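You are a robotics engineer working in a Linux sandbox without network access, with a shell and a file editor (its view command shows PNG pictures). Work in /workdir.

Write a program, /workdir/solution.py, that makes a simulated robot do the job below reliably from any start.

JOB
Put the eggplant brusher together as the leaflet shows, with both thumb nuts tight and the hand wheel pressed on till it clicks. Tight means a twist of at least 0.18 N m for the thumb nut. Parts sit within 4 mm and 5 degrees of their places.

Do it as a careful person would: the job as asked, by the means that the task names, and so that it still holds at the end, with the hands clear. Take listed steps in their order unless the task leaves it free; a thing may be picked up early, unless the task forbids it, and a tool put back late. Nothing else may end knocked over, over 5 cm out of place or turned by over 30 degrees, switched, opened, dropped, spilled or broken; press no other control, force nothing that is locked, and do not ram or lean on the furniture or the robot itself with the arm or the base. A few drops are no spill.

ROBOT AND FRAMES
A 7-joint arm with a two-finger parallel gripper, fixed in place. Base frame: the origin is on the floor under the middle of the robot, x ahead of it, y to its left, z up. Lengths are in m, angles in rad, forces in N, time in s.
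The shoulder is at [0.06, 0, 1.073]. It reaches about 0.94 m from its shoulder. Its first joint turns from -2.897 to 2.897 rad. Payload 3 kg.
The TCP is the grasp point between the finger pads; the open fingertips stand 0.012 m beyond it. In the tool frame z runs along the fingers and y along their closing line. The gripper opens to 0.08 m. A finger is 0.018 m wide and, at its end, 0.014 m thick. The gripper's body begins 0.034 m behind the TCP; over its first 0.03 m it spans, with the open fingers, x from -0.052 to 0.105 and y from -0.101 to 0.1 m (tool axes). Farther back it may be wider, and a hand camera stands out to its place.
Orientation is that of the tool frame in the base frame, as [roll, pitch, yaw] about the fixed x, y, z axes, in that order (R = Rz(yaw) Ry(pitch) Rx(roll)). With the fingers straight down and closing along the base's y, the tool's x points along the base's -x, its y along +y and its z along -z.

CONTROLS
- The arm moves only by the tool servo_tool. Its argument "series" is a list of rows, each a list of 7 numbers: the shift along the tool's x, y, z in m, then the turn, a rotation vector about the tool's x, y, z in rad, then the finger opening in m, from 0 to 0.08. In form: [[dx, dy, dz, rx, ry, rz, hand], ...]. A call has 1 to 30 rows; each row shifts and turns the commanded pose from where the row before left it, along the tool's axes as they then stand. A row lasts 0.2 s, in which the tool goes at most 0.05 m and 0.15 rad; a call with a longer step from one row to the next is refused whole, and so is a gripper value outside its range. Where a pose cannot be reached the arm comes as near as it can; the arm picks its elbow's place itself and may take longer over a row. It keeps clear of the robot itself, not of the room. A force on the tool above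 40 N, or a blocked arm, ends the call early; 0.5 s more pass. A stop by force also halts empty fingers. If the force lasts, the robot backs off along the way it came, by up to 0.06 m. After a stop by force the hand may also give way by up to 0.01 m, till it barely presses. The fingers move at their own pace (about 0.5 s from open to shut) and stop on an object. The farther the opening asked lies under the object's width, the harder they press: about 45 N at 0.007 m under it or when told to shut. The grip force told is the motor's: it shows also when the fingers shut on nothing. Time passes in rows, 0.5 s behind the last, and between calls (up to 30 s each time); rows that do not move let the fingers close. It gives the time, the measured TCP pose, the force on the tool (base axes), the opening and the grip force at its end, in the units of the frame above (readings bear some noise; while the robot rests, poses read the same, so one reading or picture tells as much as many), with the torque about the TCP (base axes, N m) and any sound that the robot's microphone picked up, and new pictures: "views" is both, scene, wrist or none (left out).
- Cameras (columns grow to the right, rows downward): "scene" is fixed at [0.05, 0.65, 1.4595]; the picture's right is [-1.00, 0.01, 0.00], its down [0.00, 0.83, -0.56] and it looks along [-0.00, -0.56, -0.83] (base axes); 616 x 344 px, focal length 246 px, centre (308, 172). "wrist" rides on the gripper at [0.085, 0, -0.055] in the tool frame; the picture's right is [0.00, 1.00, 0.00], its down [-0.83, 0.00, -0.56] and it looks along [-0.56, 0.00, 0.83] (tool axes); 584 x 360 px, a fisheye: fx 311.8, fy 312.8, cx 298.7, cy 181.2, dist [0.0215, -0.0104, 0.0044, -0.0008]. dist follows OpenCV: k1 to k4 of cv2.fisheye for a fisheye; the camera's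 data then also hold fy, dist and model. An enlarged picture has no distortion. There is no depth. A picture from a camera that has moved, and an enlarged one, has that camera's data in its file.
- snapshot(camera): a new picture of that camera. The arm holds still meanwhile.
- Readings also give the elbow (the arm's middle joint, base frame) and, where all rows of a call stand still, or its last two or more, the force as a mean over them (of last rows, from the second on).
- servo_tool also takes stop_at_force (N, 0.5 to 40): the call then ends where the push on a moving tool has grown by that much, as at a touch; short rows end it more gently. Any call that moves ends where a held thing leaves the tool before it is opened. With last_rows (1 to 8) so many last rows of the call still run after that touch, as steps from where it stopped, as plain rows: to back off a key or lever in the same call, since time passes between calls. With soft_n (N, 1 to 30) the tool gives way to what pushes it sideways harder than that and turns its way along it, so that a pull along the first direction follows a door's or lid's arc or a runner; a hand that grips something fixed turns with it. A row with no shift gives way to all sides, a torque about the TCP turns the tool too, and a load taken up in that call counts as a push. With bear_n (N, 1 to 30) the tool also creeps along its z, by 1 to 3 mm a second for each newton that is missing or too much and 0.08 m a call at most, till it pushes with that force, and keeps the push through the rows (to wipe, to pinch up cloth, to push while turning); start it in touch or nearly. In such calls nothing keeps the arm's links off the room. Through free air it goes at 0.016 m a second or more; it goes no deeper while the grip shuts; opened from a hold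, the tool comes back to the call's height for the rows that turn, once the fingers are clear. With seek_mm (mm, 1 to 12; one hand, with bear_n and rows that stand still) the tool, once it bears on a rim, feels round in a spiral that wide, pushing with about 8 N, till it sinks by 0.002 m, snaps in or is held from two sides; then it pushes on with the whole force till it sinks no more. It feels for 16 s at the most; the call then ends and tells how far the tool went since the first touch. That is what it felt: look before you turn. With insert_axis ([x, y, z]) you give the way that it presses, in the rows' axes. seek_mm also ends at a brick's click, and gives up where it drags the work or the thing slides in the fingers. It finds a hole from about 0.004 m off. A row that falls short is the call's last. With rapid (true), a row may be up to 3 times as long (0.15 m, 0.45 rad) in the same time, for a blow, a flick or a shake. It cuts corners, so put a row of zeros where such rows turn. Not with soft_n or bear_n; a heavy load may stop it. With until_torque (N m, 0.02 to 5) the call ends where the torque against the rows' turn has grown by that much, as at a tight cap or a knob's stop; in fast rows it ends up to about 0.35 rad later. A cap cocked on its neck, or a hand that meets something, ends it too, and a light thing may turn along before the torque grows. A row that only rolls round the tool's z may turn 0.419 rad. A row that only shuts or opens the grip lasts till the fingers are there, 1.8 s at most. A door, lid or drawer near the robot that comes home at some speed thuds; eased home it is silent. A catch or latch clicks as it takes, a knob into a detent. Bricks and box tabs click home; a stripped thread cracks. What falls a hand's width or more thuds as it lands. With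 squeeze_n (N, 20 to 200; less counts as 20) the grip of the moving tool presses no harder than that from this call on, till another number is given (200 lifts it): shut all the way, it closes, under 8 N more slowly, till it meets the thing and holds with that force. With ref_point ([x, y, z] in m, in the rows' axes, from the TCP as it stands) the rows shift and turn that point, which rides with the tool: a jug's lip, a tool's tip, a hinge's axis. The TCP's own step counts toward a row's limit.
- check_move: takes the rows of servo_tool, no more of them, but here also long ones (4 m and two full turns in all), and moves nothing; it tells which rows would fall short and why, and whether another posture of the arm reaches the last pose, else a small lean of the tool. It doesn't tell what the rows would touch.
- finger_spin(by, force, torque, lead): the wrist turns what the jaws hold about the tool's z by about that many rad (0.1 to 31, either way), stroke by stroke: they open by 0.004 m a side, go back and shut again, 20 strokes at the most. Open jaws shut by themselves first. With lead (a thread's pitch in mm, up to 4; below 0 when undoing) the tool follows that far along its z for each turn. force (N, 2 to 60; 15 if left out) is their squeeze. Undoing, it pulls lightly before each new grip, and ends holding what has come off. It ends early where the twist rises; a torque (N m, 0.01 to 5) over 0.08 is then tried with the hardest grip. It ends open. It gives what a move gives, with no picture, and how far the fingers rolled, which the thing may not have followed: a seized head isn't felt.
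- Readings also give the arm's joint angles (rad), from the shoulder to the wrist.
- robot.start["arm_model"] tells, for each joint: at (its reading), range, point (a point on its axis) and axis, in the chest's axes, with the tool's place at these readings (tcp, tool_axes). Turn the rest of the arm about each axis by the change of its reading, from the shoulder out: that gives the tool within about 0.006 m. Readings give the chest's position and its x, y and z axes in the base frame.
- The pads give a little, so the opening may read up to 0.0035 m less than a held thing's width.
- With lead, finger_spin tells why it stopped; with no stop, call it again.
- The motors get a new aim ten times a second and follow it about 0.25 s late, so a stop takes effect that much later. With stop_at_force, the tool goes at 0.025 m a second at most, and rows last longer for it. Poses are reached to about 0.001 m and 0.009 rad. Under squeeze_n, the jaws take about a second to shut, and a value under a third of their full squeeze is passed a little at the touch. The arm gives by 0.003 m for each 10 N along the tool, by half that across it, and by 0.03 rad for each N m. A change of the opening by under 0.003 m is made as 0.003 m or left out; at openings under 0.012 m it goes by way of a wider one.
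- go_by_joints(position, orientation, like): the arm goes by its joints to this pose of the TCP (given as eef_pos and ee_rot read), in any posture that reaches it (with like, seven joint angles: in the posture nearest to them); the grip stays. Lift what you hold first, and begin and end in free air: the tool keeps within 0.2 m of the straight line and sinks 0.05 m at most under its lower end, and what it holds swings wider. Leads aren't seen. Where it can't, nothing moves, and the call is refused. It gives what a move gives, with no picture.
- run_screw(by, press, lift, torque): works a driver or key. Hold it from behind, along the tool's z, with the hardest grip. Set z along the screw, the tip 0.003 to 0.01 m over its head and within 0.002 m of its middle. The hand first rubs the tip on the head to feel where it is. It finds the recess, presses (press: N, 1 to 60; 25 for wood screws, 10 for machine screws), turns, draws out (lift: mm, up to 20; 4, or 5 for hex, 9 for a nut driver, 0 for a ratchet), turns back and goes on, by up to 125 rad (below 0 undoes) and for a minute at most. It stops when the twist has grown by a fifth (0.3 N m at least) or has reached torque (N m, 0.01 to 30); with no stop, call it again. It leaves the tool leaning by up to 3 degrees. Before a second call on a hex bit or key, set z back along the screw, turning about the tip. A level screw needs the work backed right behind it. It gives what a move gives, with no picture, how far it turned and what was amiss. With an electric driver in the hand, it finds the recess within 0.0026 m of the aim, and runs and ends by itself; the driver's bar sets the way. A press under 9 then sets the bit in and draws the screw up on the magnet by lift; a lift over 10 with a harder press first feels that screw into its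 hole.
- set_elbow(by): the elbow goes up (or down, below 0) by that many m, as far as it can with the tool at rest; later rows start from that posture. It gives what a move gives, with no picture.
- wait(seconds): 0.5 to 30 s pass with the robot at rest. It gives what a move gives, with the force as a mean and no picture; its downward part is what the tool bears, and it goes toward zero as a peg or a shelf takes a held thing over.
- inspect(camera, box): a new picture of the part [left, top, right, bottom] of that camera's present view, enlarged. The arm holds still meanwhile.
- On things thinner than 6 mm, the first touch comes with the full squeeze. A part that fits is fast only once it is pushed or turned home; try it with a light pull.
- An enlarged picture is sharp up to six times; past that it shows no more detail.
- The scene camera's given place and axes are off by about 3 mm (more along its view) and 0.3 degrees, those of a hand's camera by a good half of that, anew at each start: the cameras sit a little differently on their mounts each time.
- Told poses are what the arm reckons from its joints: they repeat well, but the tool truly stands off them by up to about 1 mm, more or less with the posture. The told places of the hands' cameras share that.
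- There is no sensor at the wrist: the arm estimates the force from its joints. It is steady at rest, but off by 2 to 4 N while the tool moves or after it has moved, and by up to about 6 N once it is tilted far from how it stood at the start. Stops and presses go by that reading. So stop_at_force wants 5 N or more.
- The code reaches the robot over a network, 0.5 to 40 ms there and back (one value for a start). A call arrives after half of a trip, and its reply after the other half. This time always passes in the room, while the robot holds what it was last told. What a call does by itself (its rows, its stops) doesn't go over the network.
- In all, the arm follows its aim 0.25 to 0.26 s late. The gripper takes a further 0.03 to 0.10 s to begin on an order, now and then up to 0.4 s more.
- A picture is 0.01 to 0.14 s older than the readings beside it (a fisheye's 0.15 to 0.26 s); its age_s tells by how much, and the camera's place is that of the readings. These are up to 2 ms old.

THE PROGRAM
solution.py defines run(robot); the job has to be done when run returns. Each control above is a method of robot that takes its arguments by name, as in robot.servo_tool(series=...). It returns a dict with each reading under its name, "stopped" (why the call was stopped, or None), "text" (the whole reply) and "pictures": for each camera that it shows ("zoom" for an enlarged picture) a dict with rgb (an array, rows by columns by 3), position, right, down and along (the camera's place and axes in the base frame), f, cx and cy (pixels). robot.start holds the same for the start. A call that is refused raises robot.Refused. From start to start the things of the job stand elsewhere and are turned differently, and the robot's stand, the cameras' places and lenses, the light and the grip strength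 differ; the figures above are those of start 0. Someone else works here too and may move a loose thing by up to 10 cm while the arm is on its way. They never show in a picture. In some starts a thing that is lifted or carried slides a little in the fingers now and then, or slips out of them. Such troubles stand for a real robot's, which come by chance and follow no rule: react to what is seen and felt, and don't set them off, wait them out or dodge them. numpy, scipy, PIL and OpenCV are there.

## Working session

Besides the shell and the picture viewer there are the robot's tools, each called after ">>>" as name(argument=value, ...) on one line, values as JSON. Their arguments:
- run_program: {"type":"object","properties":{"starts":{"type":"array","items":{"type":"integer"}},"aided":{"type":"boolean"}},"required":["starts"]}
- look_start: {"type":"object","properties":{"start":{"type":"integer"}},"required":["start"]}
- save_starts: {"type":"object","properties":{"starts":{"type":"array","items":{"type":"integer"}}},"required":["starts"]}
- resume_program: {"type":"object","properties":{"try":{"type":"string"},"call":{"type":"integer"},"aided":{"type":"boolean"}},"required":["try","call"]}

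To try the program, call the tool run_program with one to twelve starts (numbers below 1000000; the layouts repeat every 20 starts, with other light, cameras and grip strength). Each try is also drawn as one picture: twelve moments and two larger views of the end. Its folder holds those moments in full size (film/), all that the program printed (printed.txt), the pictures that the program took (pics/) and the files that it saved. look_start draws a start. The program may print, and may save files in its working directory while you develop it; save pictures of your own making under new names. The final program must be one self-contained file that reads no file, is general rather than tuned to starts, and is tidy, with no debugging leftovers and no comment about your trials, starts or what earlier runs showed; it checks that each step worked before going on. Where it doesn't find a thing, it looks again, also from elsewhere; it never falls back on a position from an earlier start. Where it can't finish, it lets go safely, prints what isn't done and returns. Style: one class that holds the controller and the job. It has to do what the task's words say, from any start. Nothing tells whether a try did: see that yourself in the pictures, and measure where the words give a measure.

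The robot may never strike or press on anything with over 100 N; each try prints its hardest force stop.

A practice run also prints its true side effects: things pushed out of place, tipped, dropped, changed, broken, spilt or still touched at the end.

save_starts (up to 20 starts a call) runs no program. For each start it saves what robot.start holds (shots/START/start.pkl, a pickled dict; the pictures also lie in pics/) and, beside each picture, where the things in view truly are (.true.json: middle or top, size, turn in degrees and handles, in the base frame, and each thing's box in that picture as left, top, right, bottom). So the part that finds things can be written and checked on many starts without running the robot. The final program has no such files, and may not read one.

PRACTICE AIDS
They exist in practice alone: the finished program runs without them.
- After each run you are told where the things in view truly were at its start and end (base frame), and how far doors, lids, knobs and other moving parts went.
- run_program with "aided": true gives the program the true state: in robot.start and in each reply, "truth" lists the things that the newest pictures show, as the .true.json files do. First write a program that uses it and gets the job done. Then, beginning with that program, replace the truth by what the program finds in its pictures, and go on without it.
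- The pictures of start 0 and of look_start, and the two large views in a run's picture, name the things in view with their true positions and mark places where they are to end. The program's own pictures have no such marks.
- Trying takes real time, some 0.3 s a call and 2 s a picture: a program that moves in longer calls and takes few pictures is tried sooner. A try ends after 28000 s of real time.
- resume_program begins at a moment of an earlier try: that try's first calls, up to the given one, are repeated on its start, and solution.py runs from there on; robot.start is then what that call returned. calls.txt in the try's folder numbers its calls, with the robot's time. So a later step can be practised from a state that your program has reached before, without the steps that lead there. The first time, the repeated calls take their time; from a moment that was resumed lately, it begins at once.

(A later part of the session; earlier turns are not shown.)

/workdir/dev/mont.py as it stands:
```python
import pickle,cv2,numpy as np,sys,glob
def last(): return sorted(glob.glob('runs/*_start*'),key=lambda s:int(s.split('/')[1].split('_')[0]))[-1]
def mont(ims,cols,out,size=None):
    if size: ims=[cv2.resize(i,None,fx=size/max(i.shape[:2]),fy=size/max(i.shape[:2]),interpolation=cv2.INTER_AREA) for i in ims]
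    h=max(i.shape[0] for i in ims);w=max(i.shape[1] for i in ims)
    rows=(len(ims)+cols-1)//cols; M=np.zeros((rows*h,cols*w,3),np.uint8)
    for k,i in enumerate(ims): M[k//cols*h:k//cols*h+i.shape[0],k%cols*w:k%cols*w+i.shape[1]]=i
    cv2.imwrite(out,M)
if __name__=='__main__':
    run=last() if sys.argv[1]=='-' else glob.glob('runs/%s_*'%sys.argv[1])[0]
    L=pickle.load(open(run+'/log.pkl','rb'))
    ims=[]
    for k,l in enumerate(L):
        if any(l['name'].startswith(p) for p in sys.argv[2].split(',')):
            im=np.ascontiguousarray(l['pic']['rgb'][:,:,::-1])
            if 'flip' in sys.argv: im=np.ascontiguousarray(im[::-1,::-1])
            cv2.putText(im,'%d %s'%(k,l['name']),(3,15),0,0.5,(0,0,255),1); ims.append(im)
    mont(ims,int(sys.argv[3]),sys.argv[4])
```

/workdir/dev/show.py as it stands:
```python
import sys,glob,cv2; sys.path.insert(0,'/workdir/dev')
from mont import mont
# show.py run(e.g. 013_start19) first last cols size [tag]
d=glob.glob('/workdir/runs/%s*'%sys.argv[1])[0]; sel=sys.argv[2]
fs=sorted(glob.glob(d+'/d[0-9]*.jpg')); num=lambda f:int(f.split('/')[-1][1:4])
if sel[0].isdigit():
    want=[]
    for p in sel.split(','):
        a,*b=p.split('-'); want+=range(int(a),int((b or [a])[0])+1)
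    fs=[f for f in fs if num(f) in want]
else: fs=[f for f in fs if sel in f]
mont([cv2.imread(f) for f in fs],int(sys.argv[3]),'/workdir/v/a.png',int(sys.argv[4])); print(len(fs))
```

>>> run_program(starts=[424], aided=true)

```text
start 424: the program ran to its end; ended at 54 s after 32 calls; force stops 0; side effects: none; picture: runs/062_start424/film.png
truly, at the start (base frame, m): brusher frame middle [0.619, 0.496, 0.791], turned -54.0 degrees; dirt pan middle [0.742, 0.324, 0.751], turned -42.0 degrees; drive brush middle [0.444, 0.636, 0.769], turned -41.0 degrees; short brush middle [0.485, 0.58, 0.769], turned -41.0 degrees; bearing keeper middle [0.453, 0.354, 0.758], turned 122.0 degrees; bearing keeper middle [0.493, 0.275, 0.758], turned 18.0 degrees; splash guard middle [0.551, 0.286, 0.79], turned -46.0 degrees; thumb nut middle [0.335, 0.483, 0.748], turned -141.0 degrees; thumb nut middle [0.693, 0.242, 0.748], turned -36.0 degrees; hand wheel middle [0.601, 0.184, 0.775], turned -136.0 degrees; seed packet middle [0.255, 0.614, 0.749], turned -41.0 degrees
truly, at the end (base frame, m): brusher frame middle [0.619, 0.496, 0.791], turned -54.0 degrees; dirt pan middle [0.742, 0.324, 0.751], turned -42.0 degrees; drive brush middle [0.444, 0.636, 0.769], turned -41.0 degrees; short brush middle [0.485, 0.58, 0.769], turned -41.0 degrees; bearing keeper middle [0.453, 0.354, 0.758], turned 122.0 degrees; bearing keeper middle [0.493, 0.275, 0.758], turned 18.0 degrees; splash guard middle [0.551, 0.286, 0.79], turned -46.0 degrees; thumb nut middle [0.335, 0.483, 0.748], turned -141.0 degrees; thumb nut middle [0.693, 0.242, 0.748], turned -36.0 degrees; hand wheel middle [0.601, 0.184, 0.775], turned -136.0 degrees; roller rest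 middle [0.459, 0.603, 0.747], turned -41.0 degrees; seed packet middle [0.255, 0.614, 0.749], turned -41.0 degrees; seed packet middle [0.347, 0.706, 0.749], turned -48.0 degrees
truly, parts that move: light switch rocker turns from -7 (shut) to 7 (open) degrees: 7 at the start, 7 to 7 on the way, 7 at the end; second light switch rocker turns from -7 (shut) to 7 (open) degrees: 7 at the start, 7 to 7 on the way, 7 at the end
```

```bash
cd /workdir && cut -c1-200 runs/062*/log.txt; python3 dev/show.py 062 survey 3 560
```

```text
find_frame #0-3 0.5s 
calibrate #3-22 3.8s bench 0.7401 mount [-2.2 1.5 4.7 | -0.0 -0.2 -0.0] err [-0.9 -0.4  0.1]
survey #22-32 20.1s fra:1 gua:2 boa:8 whe:9 dri:2 sho:2 pan:2 kee:1 kee:211 nut:2 nut:2 pac:1 pac:1 d3
--- dirt pan try 0 at #32
calls 32 cpu 24
3
```

View /workdir/v/a.png

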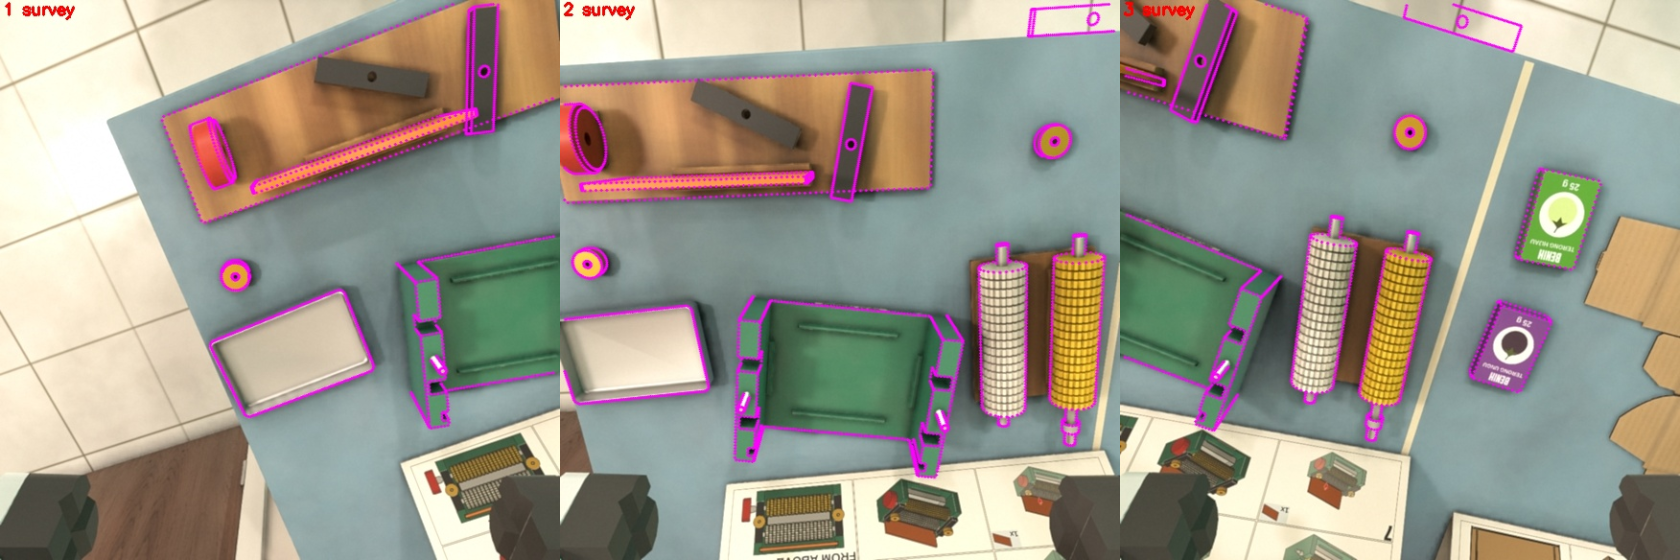

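```bash
cd /workdir && ls dev && cat dev/off.py && cat dev/ed.py && cat mk.sh
```

```text
a_geometry.py
b_parts.py
base.py
c_vision.py
cs.py
cs2.py
d_job.py
e1.py
e2.py
ed.py
feas.py
final_a.py
fs.py
geo.py
gl.py
gp.py
gq.py
hb.py
holds.pkl
hook.py
kp.py
kq.py
kq2.py
kq3.py
l2.sh
lay.py
lf.py
lg.sh
m1.py
m2.py
m3.py
m4.py
m5.py
m6.py
m7.py
mont.py
off.py
pan_t.py
pics.py
plot.py
sheet.py
show.py
sim.py
sim2.py
sim3.py
src.py
t1.py
t2.py
t3.py
t4.py
t5.py
t6.py
tg.py
th.py
tl.py
tv.py
vis.py
w1.py
w2.py
w3.py
w4.py
w5.py
x_collect.py
x_drag.py
x_drop.py
x_drops.py
x_pan.py
x_panonly.py
x_pry.py
x_setup.py
x_slow.py
x_spin.py
x_three.py
x_turn.py
import pickle,glob,sys,os,time; sys.path.insert(0,'/workdir/dev')
exec(''.join(open('/workdir/dev/%s.py'%n).read() for n in('a_geometry','b_parts','c_vision','d_job')))
from mont import mont
def raw(run): return pickle.load(open(glob.glob('/workdir/runs/%s*'%run)[0]+'/views.pkl','rb'))
def view_of(d):
    t=d['told']; v=make_view(dict(rgb=d['rgb'],position=t[:3,3],right=t[:3,0],down=t[:3,1],along=t[:3,2],f=d['f'],cx=d['centre'][0]+.5,cy=d['centre'][1]+.5),d['gains'],inv(t)@d['T'],d['near']); v.d=d; return v
def views(run,lo=0,hi=1e9): return [view_of(d) for d in raw(run) if 'rgb' in d and lo<=d['n']<=hi]
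def things(v,*but): return [Bag(name=n,kind=PARTS.get(n) or (LEAFLET if n=='leaflet' else ROLLER_REST),T=T,seat=None) for n,T in v.d['things'] if n not in but]
def fmt(T): return '[%s | %s]'%(' '.join('%.1f'%v for v in T[:3,3]*1000),' '.join('%.1f'%v for v in np.degrees(turn_vector(T[:3,:3]))))
def draw(view,items):
    im=np.ascontiguousarray(view.rgb[:,:,::-1]).copy()
    for kind,T,col in items:
        for u in project(view,apply(T,kind.points[visible_edges(view,kind,T,[])])): cv2.circle(im,(int(u[0]*16),int(u[1]*16)),12,col,-1,cv2.LINE_AA,4)
    return im
def hsv(v): return cv2.cvtColor(cv2.GaussianBlur(v.rgb.astype(np.float32),(0,0),1.0)*v.d['gains'],cv2.COLOR_RGB2HSV)
def load(run,n):
    d=pickle.load(open(glob.glob('/workdir/runs/%s*'%run)[0]+'/state_%d.pkl'%n,'rb')); st=pickle.load(open('/workdir/shots/0/start.pkl','rb'))
    a=Assembler(Bag(start=st)); d.pop('n')
    for t,(T,seat,home,dropped) in zip(a.things,d.pop('things')):
        t.T,t.home,t.dropped=T,home,dropped; t.seat=next((x for x in SEATS if x.name==seat),None)
        if t.seat: a.frame.kind=joined(a.frame.kind,t.kind,home)
    a.leaflet.T=d.pop('leaflet'); a.fixtures=[Bag(name='roller rest',kind=ROLLER_REST,T=T) for T in d.pop('fixtures')]
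    a.area=hull(np.vstack([apply(t.T,t.kind.corners) for t in a.things[:-2] if t.T is not None])); d.setdefault('station',a.frame.T); d.setdefault('centre',d['station'][:3,3]); vars(a).update(d)
    if apply(inv(a.board.T),a.centre)[1]<0: a.board.T=a.board.T@pose(R=angles(z=180))
    return a
def top(a,extra=(),size=400):
    im=np.full((size,size,3),255,np.uint8); C=inv(a.frame.T); s=size/0.7
    px=lambda p:np.int32((apply(C,p)[:,:2]*(1,-1)+(0,-.05))*s+size/2)
    cv2.polylines(im,[px(np.c_[a.outline,np.full(len(a.outline),a.bench)])],True,(255,0,0))
    for b,T,col in [(t.kind.blocks,t.T,(0,0,0)) for t in a.others()]+list(extra):
        for c in block_corners(gather([(b,T)])): cv2.polylines(im,[cv2.convexHull(px(c))],True,col)
    return im
V='/workdir/dev/c_vision.py'; P='/workdir/dev/b_parts.py'; J='/workdir/dev/d_job.py'; G='/workdir/dev/a_geometry.py'; H='/workdir/dev/hook.py'
def sub(f,a,b):
    s=open(f).read(); assert s.count(a)==1,(f,s.count(a),a); open(f,'w').write(s.replace(a,b))
def between(f,a,b,new):
    """replace from the start of a up to (not including) b"""
    s=open(f).read(); assert s.count(a)==1,(f,s.count(a),a); i=s.index(a); j=s.index(b,i+1) if b else len(s); open(f,'w').write(s[:i]+new+s[j:])
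#!/bin/sh
cd /workdir; cat dev/a_geometry.py dev/b_parts.py dev/c_vision.py dev/d_job.py > dev/src.py
if [ "$1" = final ]; then cp dev/src.py solution.py; else cat dev/src.py dev/hook.py $1 > solution.py; fi
python3 -m py_compile solution.py
```

```bash
cd /workdir && cat dev/c_vision.py
```

```text
# ---------------------------------------------------------------- vision

FOUND = 0.52  # the score from which a fit counts as the thing
SURE = 0.68  # and from which nothing else can pass for it
FREE = (15, 15, 15, 20, 20, 20)  # spreads of a fit: mm along, degrees about x, y, z
LOOSE = (8, 8, 6, 15, 15, 10)
LEVEL = (8, 8, 0.5, 0.1, 0.1, 5)
KNOWN = (2, 2, 1, 2, 2, 2)
STANDING = (2, 2, 0.1, 0.05, 0.05, 1)


def white_balance(rgb):
    """Channel gains that give the blue bench its standard colour; None if too little of it shows."""
    pixels = cv2.blur(rgb, (5, 5))[::3, ::3].reshape(-1, 3).astype(np.float32) + 1
    bright = pixels[pixels.min(1) >= np.percentile(pixels.min(1), 80)]
    r, g, b = (pixels / np.median(bright, 0)).T
    blue = (b > 1.2 * r) & (b < 1.9 * r) & (g > 1.08 * r) & (b > g) & (b > 0.25)
    return np.float32([0.375, 0.46, 0.53]) / np.median(pixels[blue], 0) if blue.mean() > 0.03 else None


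def colour_masks(rgb, gains):
    balanced = cv2.GaussianBlur(rgb.astype(np.float32), (0, 0), 1.0) * gains
    h, s, v = cv2.split(cv2.cvtColor(balanced, cv2.COLOR_RGB2HSV))
    printed = np.uint8(((h > 85) & (h < 130) | (h > 245) & (h < 310)) & (s > 0.25))
    cv2.drawContours(printed, cv2.findContours(printed, cv2.RETR_EXTERNAL, cv2.CHAIN_APPROX_SIMPLE)[0], -1, 1, -1)
    yellow = (h > 37) & (h < 85) & ((s > 0.42) | (s > 0.2) & (v > 0.85))
    dark = (v < 0.7) & (s < 0.12) | (v < 0.42) & (s < 0.17) | (v < 0.25) & (s < 0.25) | (v < 0.15) & (s < 0.45)
    glare = rgb[..., :2].min(2) > 222
    labels = cv2.connectedComponents(np.uint8(glare))[1]
    gleam = glare & ~np.isin(labels, np.r_[labels[[0, -1]].ravel(), labels[:, [0, -1]].ravel()])
    pale = (s < 0.17) & (v > 0.25)
    rims = cv2.findContours(cv2.medianBlur(np.uint8(pale), 5), cv2.RETR_LIST, cv2.CHAIN_APPROX_SIMPLE)[0]
    amid_pale = paint(pale.shape, [rim for rim in rims if np.ptp(rim, axis=0).prod() < 0.5 * pale.size
                                   and 0 < rim.min() and (rim < np.array(pale.shape[::-1]) - 1).all()])
    vague = glare | (v < 0.22) | (h > 85) & (h < 130) & (s > 0.5)  # glare, deep shade and mirrored green
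    return {
        "green": (h > 130) & (h < 180) & (s > 0.25),
        "yellow": yellow,
        "brass": yellow | ((h < 120) & (s > 0.72) | gleam) & (printed == 0),  # it mirrors what is around it
        "orange": (h > 20) & (h < 37) & (s > 0.6) | (h > 15) & (h < 22) & (s > 0.45),
        "red": ((h < 12) | (h > 340)) & (s > 0.3) | (h < 20) & (s > 0.55),
        "wood": (h > 15) & (h < 42) & (s > 0.22) & (s < 0.62),
        "dark": cv2.morphologyEx(np.uint8(dark), cv2.MORPH_OPEN, np.ones((5, 5), np.uint8)) > 0,
        "white": pale | amid_pale & (h > 130) & (h < 195),  # the steel pan mirrors the frame
        "bench": (h > 185) & (h < 230) & (s > 0.18) & (v > 0.22) & (v < 0.85),
        "print": printed > 0,
        "maybe": vague,
        "maybe orange": vague | (h > 8) & (h < 28) & (s > 0.25),  # what is behind the guard shows through
        "any": v >= 0,
    }


def doubtful(view, colour):
    """Where a view can't tell whether a thing of some colour is there."""
    return view.masks.get("maybe " + colour, view.masks["maybe"])


def make_view(picture, gains, mount, near):
    """A pinhole picture with its camera; mount corrects the camera's told pose, near are the hand's blocks."""
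    axes = np.array([picture["right"], picture["down"], picture["along"]]).T
    told = pose(picture["position"], turn(turn_vector(axes)))
    rgb = picture["rgb"]
    return Bag(told=told, T=told @ mount, f=picture["f"], centre=np.array([picture["cx"], picture["cy"]]) - 0.5,
               rgb=rgb, tone=cv2.GaussianBlur(np.sqrt(rgb.astype(np.float32) + 4), (0, 0), 0.8),
               masks=colour_masks(rgb, gains), shape=rgb.shape[:2], near=near, field=np.ones(rgb.shape[:2], bool))


def project(view, points):
    q = (points - view.T[:3, 3]) @ view.T[:3, :3]
    return view.centre + view.f * q[..., :2] / np.maximum(q[..., 2:], 5 * MM)


def on_level(view, pixels, height):
    """Where the rays of the pixels meet a level plane."""
    flat = (np.asarray(pixels) - view.centre) / view.f
    rays = np.concatenate([flat, np.ones_like(flat[..., :1])], -1) @ view.T[:3, :3].T
    return view.T[:3, 3] + rays * (height - view.T[2, 3]) / np.minimum(rays[..., 2:], -0.05)


def in_picture(view, pixels, margin=0):
    return ((pixels >= margin) & (pixels <= np.array(view.shape[::-1]) - 1 - margin)).all(-1)


def pixels_per_m(view, point):
    return view.f / max((point - view.T[:3, 3]) @ view.T[:3, 2], 0.03)


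def has_colour(views, colour, points):
    """Which points show the colour in one of the views."""
    found = np.zeros(points.shape[:-1], bool)
    for view in views:
        pixels = project(view, points)
        inside = in_picture(view, pixels)
        u, v = np.round(pixels[inside]).astype(int).T
        found[inside] |= view.masks[colour][v, u]
    return found


def paint(shape, outlines):
    """A mask of the convex hulls of some sets of pixels."""
    mask = np.zeros(shape, np.uint8)
    for pixels in outlines:
        cv2.fillConvexPoly(mask, cv2.convexHull(np.int32(np.clip(pixels, -4000, 4000) * 8)), 1, shift=3)
    return mask > 0


def outlines(view, kind, T):
    return [project(view, apply(T, solid.corners)) for solid in kind.painted]


def evidence(view, kind, others, floor):
    """Where a view shows the kind's colour and no other thing claims it, and where it plainly doesn't."""
    corners = block_corners(gather([(view.near, np.eye(4))] + [(t.kind.blocks, t.T) for t in others]))
    ahead = ((corners - view.T[:3, 3]) @ view.T[:3, 2]).min(1) > 5 * MM
    covered = paint(view.shape, project(view, corners[ahead & (corners[..., 2].max(1) > floor)]))
    coloured = np.any([view.masks[colour] for colour in kind.colours], 0)
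    own = coloured & ~paint(view.shape, project(view, block_corners(view.near)))
    for colour in {t.kind.colour for t in others}:
        own &= ~(view.masks[colour] & paint(view.shape, [o for t in others if t.kind.colour == colour
                                                         for o in outlines(view, t.kind, t.T)]))
    return own, ~coloured & ~covered & ~doubtful(view, kind.colour)


def stamp(view, kind, T, scale):
    """The outline of a thing, filled, and a band round it, at a scale of the picture; with their corner pixel."""
    pixels = [(o + 0.5) * scale - 0.5 for o in outlines(view, kind, T)]
    band = max(2, int(round(4 * MM * scale * pixels_per_m(view, T[:3, 3]))))
    corner = np.floor(np.vstack(pixels).min(0)).astype(int) - band - 1
    size = np.minimum(np.ceil(np.vstack(pixels).max(0)).astype(int) + band + 2 - corner, 400)
    inside = paint(tuple(size[::-1]), [p - corner for p in pixels]).astype(np.float32)
    rim = cv2.dilate(inside, np.ones((2 * band + 1,) * 2, np.uint8)) - inside
    return inside / max(inside.sum(), 1), rim / max(rim.sum(), 1), corner


def shrink(view, kind, others, level):
    """The evidence of a view, scaled down to what the kind's size calls for."""
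    across = kind.size * pixels_per_m(view, on_level(view, view.centre, level))
    side = int(np.clip((45 + 150 * kind.size) / across, 0.1, 1) * view.shape[1])
    scale = side / view.shape[1]
    size = (side, int(round(view.shape[0] * scale)))
    own, lacking = (cv2.resize(m.astype(np.float32), size, interpolation=cv2.INTER_AREA)
                    for m in evidence(view, kind, others, level + 10 * MM))
    return Bag(view=view, scale=scale, own=own, lacking=lacking, whole=np.ones_like(own))


def window(image, corner, shape):
    return cv2.warpAffine(image, np.float32([[1, 0, -corner[0]], [0, 1, -corner[1]]]), shape[::-1],
                          flags=cv2.INTER_NEAREST)


def agreement(maps, kind, T):
    """How well the colour fills the thing's outline and stops there (up to 1), and how much of it shows."""
    total = seen = 0.0
    for m in maps:
        if (apply(T, kind.middle) - m.view.T[:3, 3]) @ m.view.T[:3, 2] < 0.03:
            continue
        inside, rim, corner = stamp(m.view, kind, T, m.scale)
        own, lacking = window(m.own, corner, inside.shape), window(m.lacking, corner, inside.shape)
        shown = ((own + lacking) * inside).sum()
        spill = (own * rim).sum() / max((window(m.whole, corner, rim.shape) * rim).sum(), 0.05)
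        total += ((own - lacking) * inside).sum() - shown * spill
        seen += shown
    return total / max(seen, 0.7), seen


def resting(kind, R, point, level):
    """The pose of a thing that lies on a level with its middle over a point."""
    T = pose((0, 0, 0), R)
    return shifted(T, [*(point - R @ kind.middle)[:2], level - apply(T, kind.corners)[:, 2].min()])


def best_overlap(m, kind, R, point, level, radius):
    """Slides the outline of a thing that lies turned by R over a view, round a point; the best (score, pose)."""
    T = resting(kind, R, point, level)
    reach = int(radius * pixels_per_m(m.view, point) * m.scale) + 2
    inside, rim, corner = stamp(m.view, kind, T, m.scale)
    shape = tuple(np.add(inside.shape, 2 * reach))
    own, lacking = window(m.own, corner - reach, shape), window(m.lacking, corner - reach, shape)
    score = cv2.matchTemplate(own - lacking, inside, cv2.TM_CCORR) - cv2.matchTemplate(own, rim, cv2.TM_CCORR)
    _, value, _, at = cv2.minMaxLoc(score)
    middle = apply(T, kind.middle)
    pixel = project(m.view, middle) + (np.array(at) - reach) / m.scale
    return value + favour(kind, T), shifted(T, on_level(m.view, pixel, middle[2]) - middle)


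def likely_poses(m, kind, point, level, fallen):
    """Distinct poses round a point whose outlines suit a view."""
    found = []
    for rest in kind.rests + kind.props * fallen:
        on_end = kind.axis is not None and abs(rest[2, kind.axis]) > 0.9
        found += [best_overlap(m, kind, angles(z=yaw) @ rest, point, level, kind.size / 2)
                  for yaw in ([0] if on_end else range(0, kind.yaws, 18))]
    found.sort(key=lambda f: -f[0])
    chosen = []
    for value, T in found:
        new = all(attitude_gap(kind, T, other) > 40 for other in chosen)
        if new and len(chosen) < 8 and value > max(found[0][0] - 0.25, 0):
            near = [best_overlap(m, kind, angles(z=yaw) @ T[:3, :3], apply(T, kind.middle), level, kind.size / 10)
                    for yaw in (-8, -4, 0, 4, 8)]
            chosen.append(max(near, key=lambda f: f[0])[1])
    return chosen


def favour(kind, T):
    """A thing most likely lies its usual way."""
    return 0.05 * (T[2, 2] > 0.95 or kind.axis == 0 and abs(T[2, 0]) < 0.2)


def attitude_gap(kind, A, B):
    """The angle in degrees between two poses of a thing; a round thing's own spin doesn't count."""
    if kind.axis is None:
        return np.degrees(norm(turn_vector(A[:3, :3].T @ B[:3, :3])))
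    return np.degrees(np.arccos(np.clip(A[:3, kind.axis] @ B[:3, kind.axis], -1, 1)))


def visible_edges(view, kind, T, around):
    eye = apply(inv(T), view.T[:3, 3])
    toward = unit(eye - kind.points)
    a, b = (toward * kind.first).sum(1), (toward * kind.second).sum(1)
    points = apply(T, kind.points)
    index = np.flatnonzero(np.where(kind.sharp, np.maximum(a, b) > 0.02, a * b < 0)
                           & in_picture(view, project(view, points), 4))
    index = index[~behind_solids(kind.solids, kind.points[index], eye)]
    return index[~behind_blocks(gather([(view.near, np.eye(4))] + around), points[index], view.T[:3, 3])]


def match_edges(view, kind, T, index, reach):
    """For edge points of the model: the offset in pixels to the edge in the picture, its worth and its slope."""
    points = apply(T, kind.points[index])
    pixels = project(view, points)
    along = unit(project(view, points + kind.tangents[index] @ T[:3, :3].T * MM) - pixels)
    across = np.c_[-along[:, 1], along[:, 0]]
    steps = np.arange(-int(reach) - 4, int(reach) + 5)
    line = np.float32(pixels[:, None] + steps[:, None] * across[:, None])
    tones = sum(cv2.remap(view.tone, line + np.float32(side * along[:, None]), None, cv2.INTER_LINEAR,
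                          borderMode=cv2.BORDER_REPLICATE) for side in (-1.5, 0, 1.5)) / 3
    own = cv2.remap(np.uint8(view.masks[kind.colour] | doubtful(view, kind.colour)), line, None, cv2.INTER_NEAREST)
    slope = norm(tones[:, 2:] - tones[:, :-2], axis=2)
    before, here, after = slope[:, :-2], slope[:, 1:-1], slope[:, 2:]
    worth = np.where(cv2.dilate(own, np.ones((1, 7), np.uint8))[:, 2:-2] | kind.bare[index, None], 1.0, 0.3)
    peaks = ((here >= before) & (here > after)) * worth * np.minimum(here, 1.5)
    peaks *= np.exp(-0.5 * (steps[2:-2] / reach) ** 2)
    best = np.arange(len(points)), peaks.argmax(1)
    before, here, after = before[best], here[best], after[best]
    fraction = 0.5 * (before - after) / np.minimum(before - 2 * here + after, -1e-6)
    offset = steps[2:-2][best[1]] + np.clip(fraction, -0.5, 0.5)
    q = (points - view.T[:3, 3]) @ view.T[:3, :3]
    gradient = (np.c_[across, -(across * q[:, :2]).sum(1) / q[:, 2]] * view.f / q[:, 2:]) @ view.T[:3, :3].T
    return points, offset, (peaks[best] > 0) * worth[best] * np.clip((here - 0.15) / 0.5, 0, 1), gradient


def fit_edges(views, kind, T, pivot, spread, around, reaches=(5, 3.5, 2.5, 1.5, 1, 0.6, 0.4), mount=None):
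    """Moves a pose till the model's edges lie on those of the views; gives it with the share that do.

    spread: how far it may plausibly shift (mm) along and turn (degrees) about the axes of pivot.
    reaches: how far (mm) to look for an edge in each round. With a mount, that is fitted too, in place.
    """
    play = [] if mount is None else [3 * MM] * 3 + [0.004] * 3
    sigma = np.r_[np.array(spread[:3]) * MM, np.radians(spread[3:]), play]
    x, local, quality = np.zeros(len(sigma)), inv(pivot) @ T, 0.0
    for count, reach in enumerate(reaches):
        if count % 3 == 0:
            shown = [(v, i) for v in views for i in [visible_edges(v, kind, T, around)] if len(i) > 5]
        if not shown:
            break
        rows = []
        for view, index in shown:
            pixels = float(np.clip(reach * MM * pixels_per_m(view, T[:3, 3]), 2, 30))
            points, offset, worth, g = match_edges(view, kind, T, index, pixels)
            A, C = pivot[:3, :3], view.T[:3, :3]
            rows.append(np.c_[offset, worth, np.full(len(g), pixels), g @ A,
                              np.cross(points - apply(pivot, x[:3]), g) @ A,
                              -g @ C, -np.cross(points - view.T[:3, 3], g) @ C])
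        rows = np.vstack(rows)
        offset, worth, pixels, J = rows[:, 0], rows[:, 1], rows[:, 2], rows[:, 3:3 + len(x)]
        step = np.zeros(len(x))
        for share in (1, 2, 3, 3):
            w = worth / (1 + ((offset - J @ step) * share / pixels) ** 2) ** 2 / 4
            step = np.linalg.solve(J.T @ (J * w[:, None]) + np.diag(sigma ** -2), J.T @ (w * offset) - x / sigma ** 2)
        x += step
        T = pivot @ pose(x[:3], turn(x[3:6])) @ local
        quality = float(np.mean(worth * (np.abs(offset - J @ step) < np.maximum(pixels * 0.75, 1.2))))
        if mount is not None:
            mount[:] = mount @ pose(step[6:9], turn(step[9:]))
            for view in views:
                view.T = view.told @ mount
    return unspun(kind, T, pivot @ local), quality


def unspun(kind, T, like):
    """A round thing's pose without the spin about its own axis that it has against another pose."""
    if kind.axis is None:
        return T
    old, new = like[:3, kind.axis], T[:3, kind.axis]
    return pose(T[:3, 3], turn(unit(np.cross(old, new)) * np.radians(attitude_gap(kind, like, T))) @ like[:3, :3])


def edge_tally(views, kind, T, around):
    """How many edge points of the model the views bear out, and how many should show."""
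    matched = count = 0
    for view in views:
        index = visible_edges(view, kind, T, around)
        if len(index):
            reach = max(2.0, 0.8 * MM * pixels_per_m(view, T[:3, 3]))
            _, offset, worth, _ = match_edges(view, kind, T, index, reach)
            matched, count = matched + (worth * (np.abs(offset) < reach)).sum(), count + len(index)
    return np.array([matched, count])


def has_room(kind, T, others):
    """Whether a thing can be at a pose without cutting into another; holders and seats are too coarse to tell."""
    solid = [(t.kind.blocks, t.T) for t in others if t.kind.colour not in ("wood", "any")]
    at_seat = any(off_line(seat, inv(t.T) @ T) < 0.008 for t in others if t.name == "frame"
                  for seat in SEATS if seat.kind is kind)
    return not solid or at_seat or kind.colour == "wood" or clearance(T[None], kind.blocks, gather(solid))[0] > -0.005


def measure(views, maps, kind, T, others, spread):
    """Fits a lying thing near a pose; the score joins the agreement of its outline and of its edges."""
    around = [(t.kind.blocks, t.T) for t in others]
    T, quality = fit_edges(views, kind, T, pose(apply(T, kind.middle)), spread, around)
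    filled, seen = agreement(maps, kind, T)
    return Bag(T=T, score=(filled + quality) / 2 + favour(kind, T), filled=filled, quality=quality, seen=seen,
               denied=seen > 0.3 and filled * max(0.7 / seen, 1) + 2 * quality < 0.65)


def colour_patches(m, kind, level):
    """Where a view shows most of the kind's colour on the bench, as (amount, map, point)."""
    width = max(3, int(0.6 * kind.size * m.scale * pixels_per_m(m.view, on_level(m.view, m.view.centre, level))))
    own = m.own * cv2.resize(np.float32(m.view.field), m.own.shape[::-1])
    amount = cv2.blur(own, (width, width), borderType=cv2.BORDER_CONSTANT)
    for _ in range(4):
        _, value, _, at = cv2.minMaxLoc(amount)
        cv2.circle(amount, at, int(1.3 * width), 0, -1)
        if value > 0.04:
            yield value, m, on_level(m.view, np.array(at) / m.scale, level + kind.height / 2)


def jostle(views, maps, kind, best, others, merit):
    """Improves a poor fit by trying poses all round it, for a thing may have come to rest at any slant."""
    chance = np.random.default_rng(0)
    for _ in range(80):
        if best.quality > 0.78 and merit(best) > 0.8:
            break
        middle, scale = apply(best.T, kind.middle), chance.uniform(0.3, 1)
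        trials = [pose(middle + chance.normal(0, 0.1 * scale * kind.size, 3), turn(chance.normal(0, 0.35 * scale, 3)))
                  @ shifted(best.T, -middle) for _ in range(6)]
        fit = measure(views, maps, kind, max(trials, key=lambda T: agreement(maps, kind, T)[0]), others, FREE)
        best = max(best, fit, key=merit)
    return best


def first_guesses(maps, kind, level, heights, wanted, fallen):
    """The most promising poses at the patches of a kind's colour; wanted tells which points are worth a try."""
    def promise(T, height):
        filled, seen = agreement(maps, kind, T)
        return filled + favour(kind, T) + 0.1 * min(seen, 1.5) - 0.5 * abs(height), T

    tried, starts = [], []
    for _, m, point in sorted((p for m in maps for p in colour_patches(m, kind, level)), key=lambda p: -p[0]):
        if not wanted(point) or len(tried) == 10 or sum(norm(point - p) < kind.size / 2 for p in tried) > 1:
            continue
        tried.append(point)
        for T in likely_poses(m, kind, point, level, fallen):
            middle = apply(T, kind.middle)
            u, v = np.clip(project(m.view, middle), 0, np.array(m.view.shape[::-1]) - 1).astype(int)
            ray = m.view.T[:3, 3] - middle
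            if m.view.field[v, u]:
                starts.append(max((promise(shifted(T, ray * h / ray[2]), h) for h in heights), key=lambda s: s[0]))
    starts.sort(key=lambda s: -s[0])
    return [T for value, T in starts[:6] if value > max(starts[0][0] - 0.2, 0.15)]


def detect(views, kind, others, level, spread, heights=(0,), guess=None, least=FOUND, fallen=False, avoid=(),
           like=None):
    """Searches the views for a thing of a kind; the best find with at least some score, if there is one.

    With a guess of its pose it looks only near that, else anywhere but near the points to avoid.
    fallen: it may lie at any slant. like: an earlier pose of a thing that can't have been turned right round since.
    """
    def wanted(point):
        if guess is None:
            return all(norm((point - other)[:2]) > kind.size / 2 for other in avoid)
        return norm((point - apply(guess, kind.middle))[:2]) < 0.03 + kind.size / 2

    def possible(fit):
        sunk = spread is LOOSE and apply(fit.T, kind.corners)[:, 2].min() < level - 0.012
        return not sunk and has_room(kind, fit.T, others)

    def merit(fit):
        return fit.score + 0.1 * min(fit.seen, 1.5) - 0.3 * (not possible(fit))

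    maps = [shrink(v, kind, others, level) for v in views]
    starts = first_guesses(maps, kind, level, heights, wanted, fallen) + [guess] * (guess is not None)
    if not starts:
        return None
    best = max((measure(views, maps, kind, T, others, spread) for T in starts), key=merit)
    if spread is LOOSE and least < SURE and (fallen or 0.3 < best.score < SURE):
        best = jostle(views, maps, kind, best, others, merit)
    if kind.twin is not None:
        around = [(t.kind.blocks, t.T) for t in others]
        gain = edge_tally(views, kind, best.T @ kind.twin, around) - edge_tally(views, kind, best.T, around)
        if gain[0] > 0.4 * gain[1] if like is None else attitude_gap(kind, best.T, like) > 90:
            best = measure(views, maps, kind, best.T @ kind.twin, others, spread)
    return best if best.score > least and best.seen > 0.3 and possible(best) else None


def follow_hold(view, kind, known, tool, around, doubt):
    """The pose of a thing between the fingers, and the share of its edges that bear it out.

    It counts as still at the known pose unless another fits better by the doubt, and by more the less that
    one lies straight below it.
    """
    def share(T):
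        matched, count = edge_tally([view], kind, T, around)
        return matched / max(count, expected, 1)

    def worth(T):
        slide = apply(T @ inv(known), tool[:3, 3]) - tool[:3, 3]
        odd = norm(slide - UP * min(slide[2], 0)) / MM + attitude_gap(kind, T, known) / (1 + sag / 2)
        return share(T) - min(0.015 * odd, 0.12)

    expected, sag = edge_tally([view], kind, known, around)[1], kind.sag
    firm = fit_edges([view], kind, known, tool, (0.3, 0.3, 0.3, 0.4, 0.5, 0.4), around, (1.5, 1, 0.6))[0]
    starts = [drawn(0, 0, z, angles(x=tip)) for tip, z in product({0, sag, -sag}, (0, 4, 8))]
    fits = [fit_edges([view], kind, tool @ start @ inv(tool) @ known, tool, (1, 0.5, 3, 1 + sag, 2, 1), around,
                      (3, 2.5, 1.5, 1, 0.6, 0.4))[0] for start in starts]
    starts = [drawn(0, 0, 0, angles(y=swing)) for swing in (0, 8, -8)]
    if max(map(share, fits)) < 0.65:
        starts += [drawn(x, 0, z, angles(y=swing))
                   for x, z, swing in product((0, 7, -7), (0, 6), (0, 15, -15, 28, -28))]
    fits += [fit_edges([view], kind, tool @ start @ inv(tool) @ known, tool, (4, 0.5, 4, 1 + sag, 8, 1), around)[0]
             for start in starts]
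    if max(map(share, fits)) < 0.8:
        fits += [fit_edges([view], kind, known @ drawn(0, way * y, 0), tool, (4, 0.5, 4, 1, 4, 1), around)[0]
                 for y in range(12, kind.slide + 1, 7) for way in (1, -1)]
    slid = max(fits, key=worth)
    T = slid if worth(slid) > max(share(firm) + doubt, 0.3) else firm
    return T, share(T)


def bench_points(view, level):
    """Where a view shows the blue bench top."""
    v, u = np.nonzero(cv2.erode(np.uint8(view.masks["bench"]), np.ones((7, 7), np.uint8))[::2, ::2])
    return on_level(view, np.c_[u, v] * 2.0, level)[:, :2]


def find_leaflet(views, centre, back):
    """The pose of the leaflet's lower edge: a white strip with bench before it, behind the centre."""
    best = 0, None
    for skew in np.arange(-24, 24.1, 1.5):
        R = angles(z=skew) @ np.c_[np.cross(back, UP), back, UP]
        x, y = np.meshgrid(np.arange(-0.4, 0.4, 0.005), np.arange(0.05, 0.3, 0.002))
        points = centre + np.dstack([x, y, 0 * x]) @ R.T
        edge = has_colour(views, "bench", points)[:-3] & has_colour(views, "white", points)[3:]
        _, value, _, (i, j) = cv2.minMaxLoc(cv2.blur(np.float32(edge), (85, 3), borderType=cv2.BORDER_CONSTANT))
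        if value > best[0]:
            best = value, pose(points[j + 2, i], R)
    return best[1] if best[0] > 0.25 else None
```

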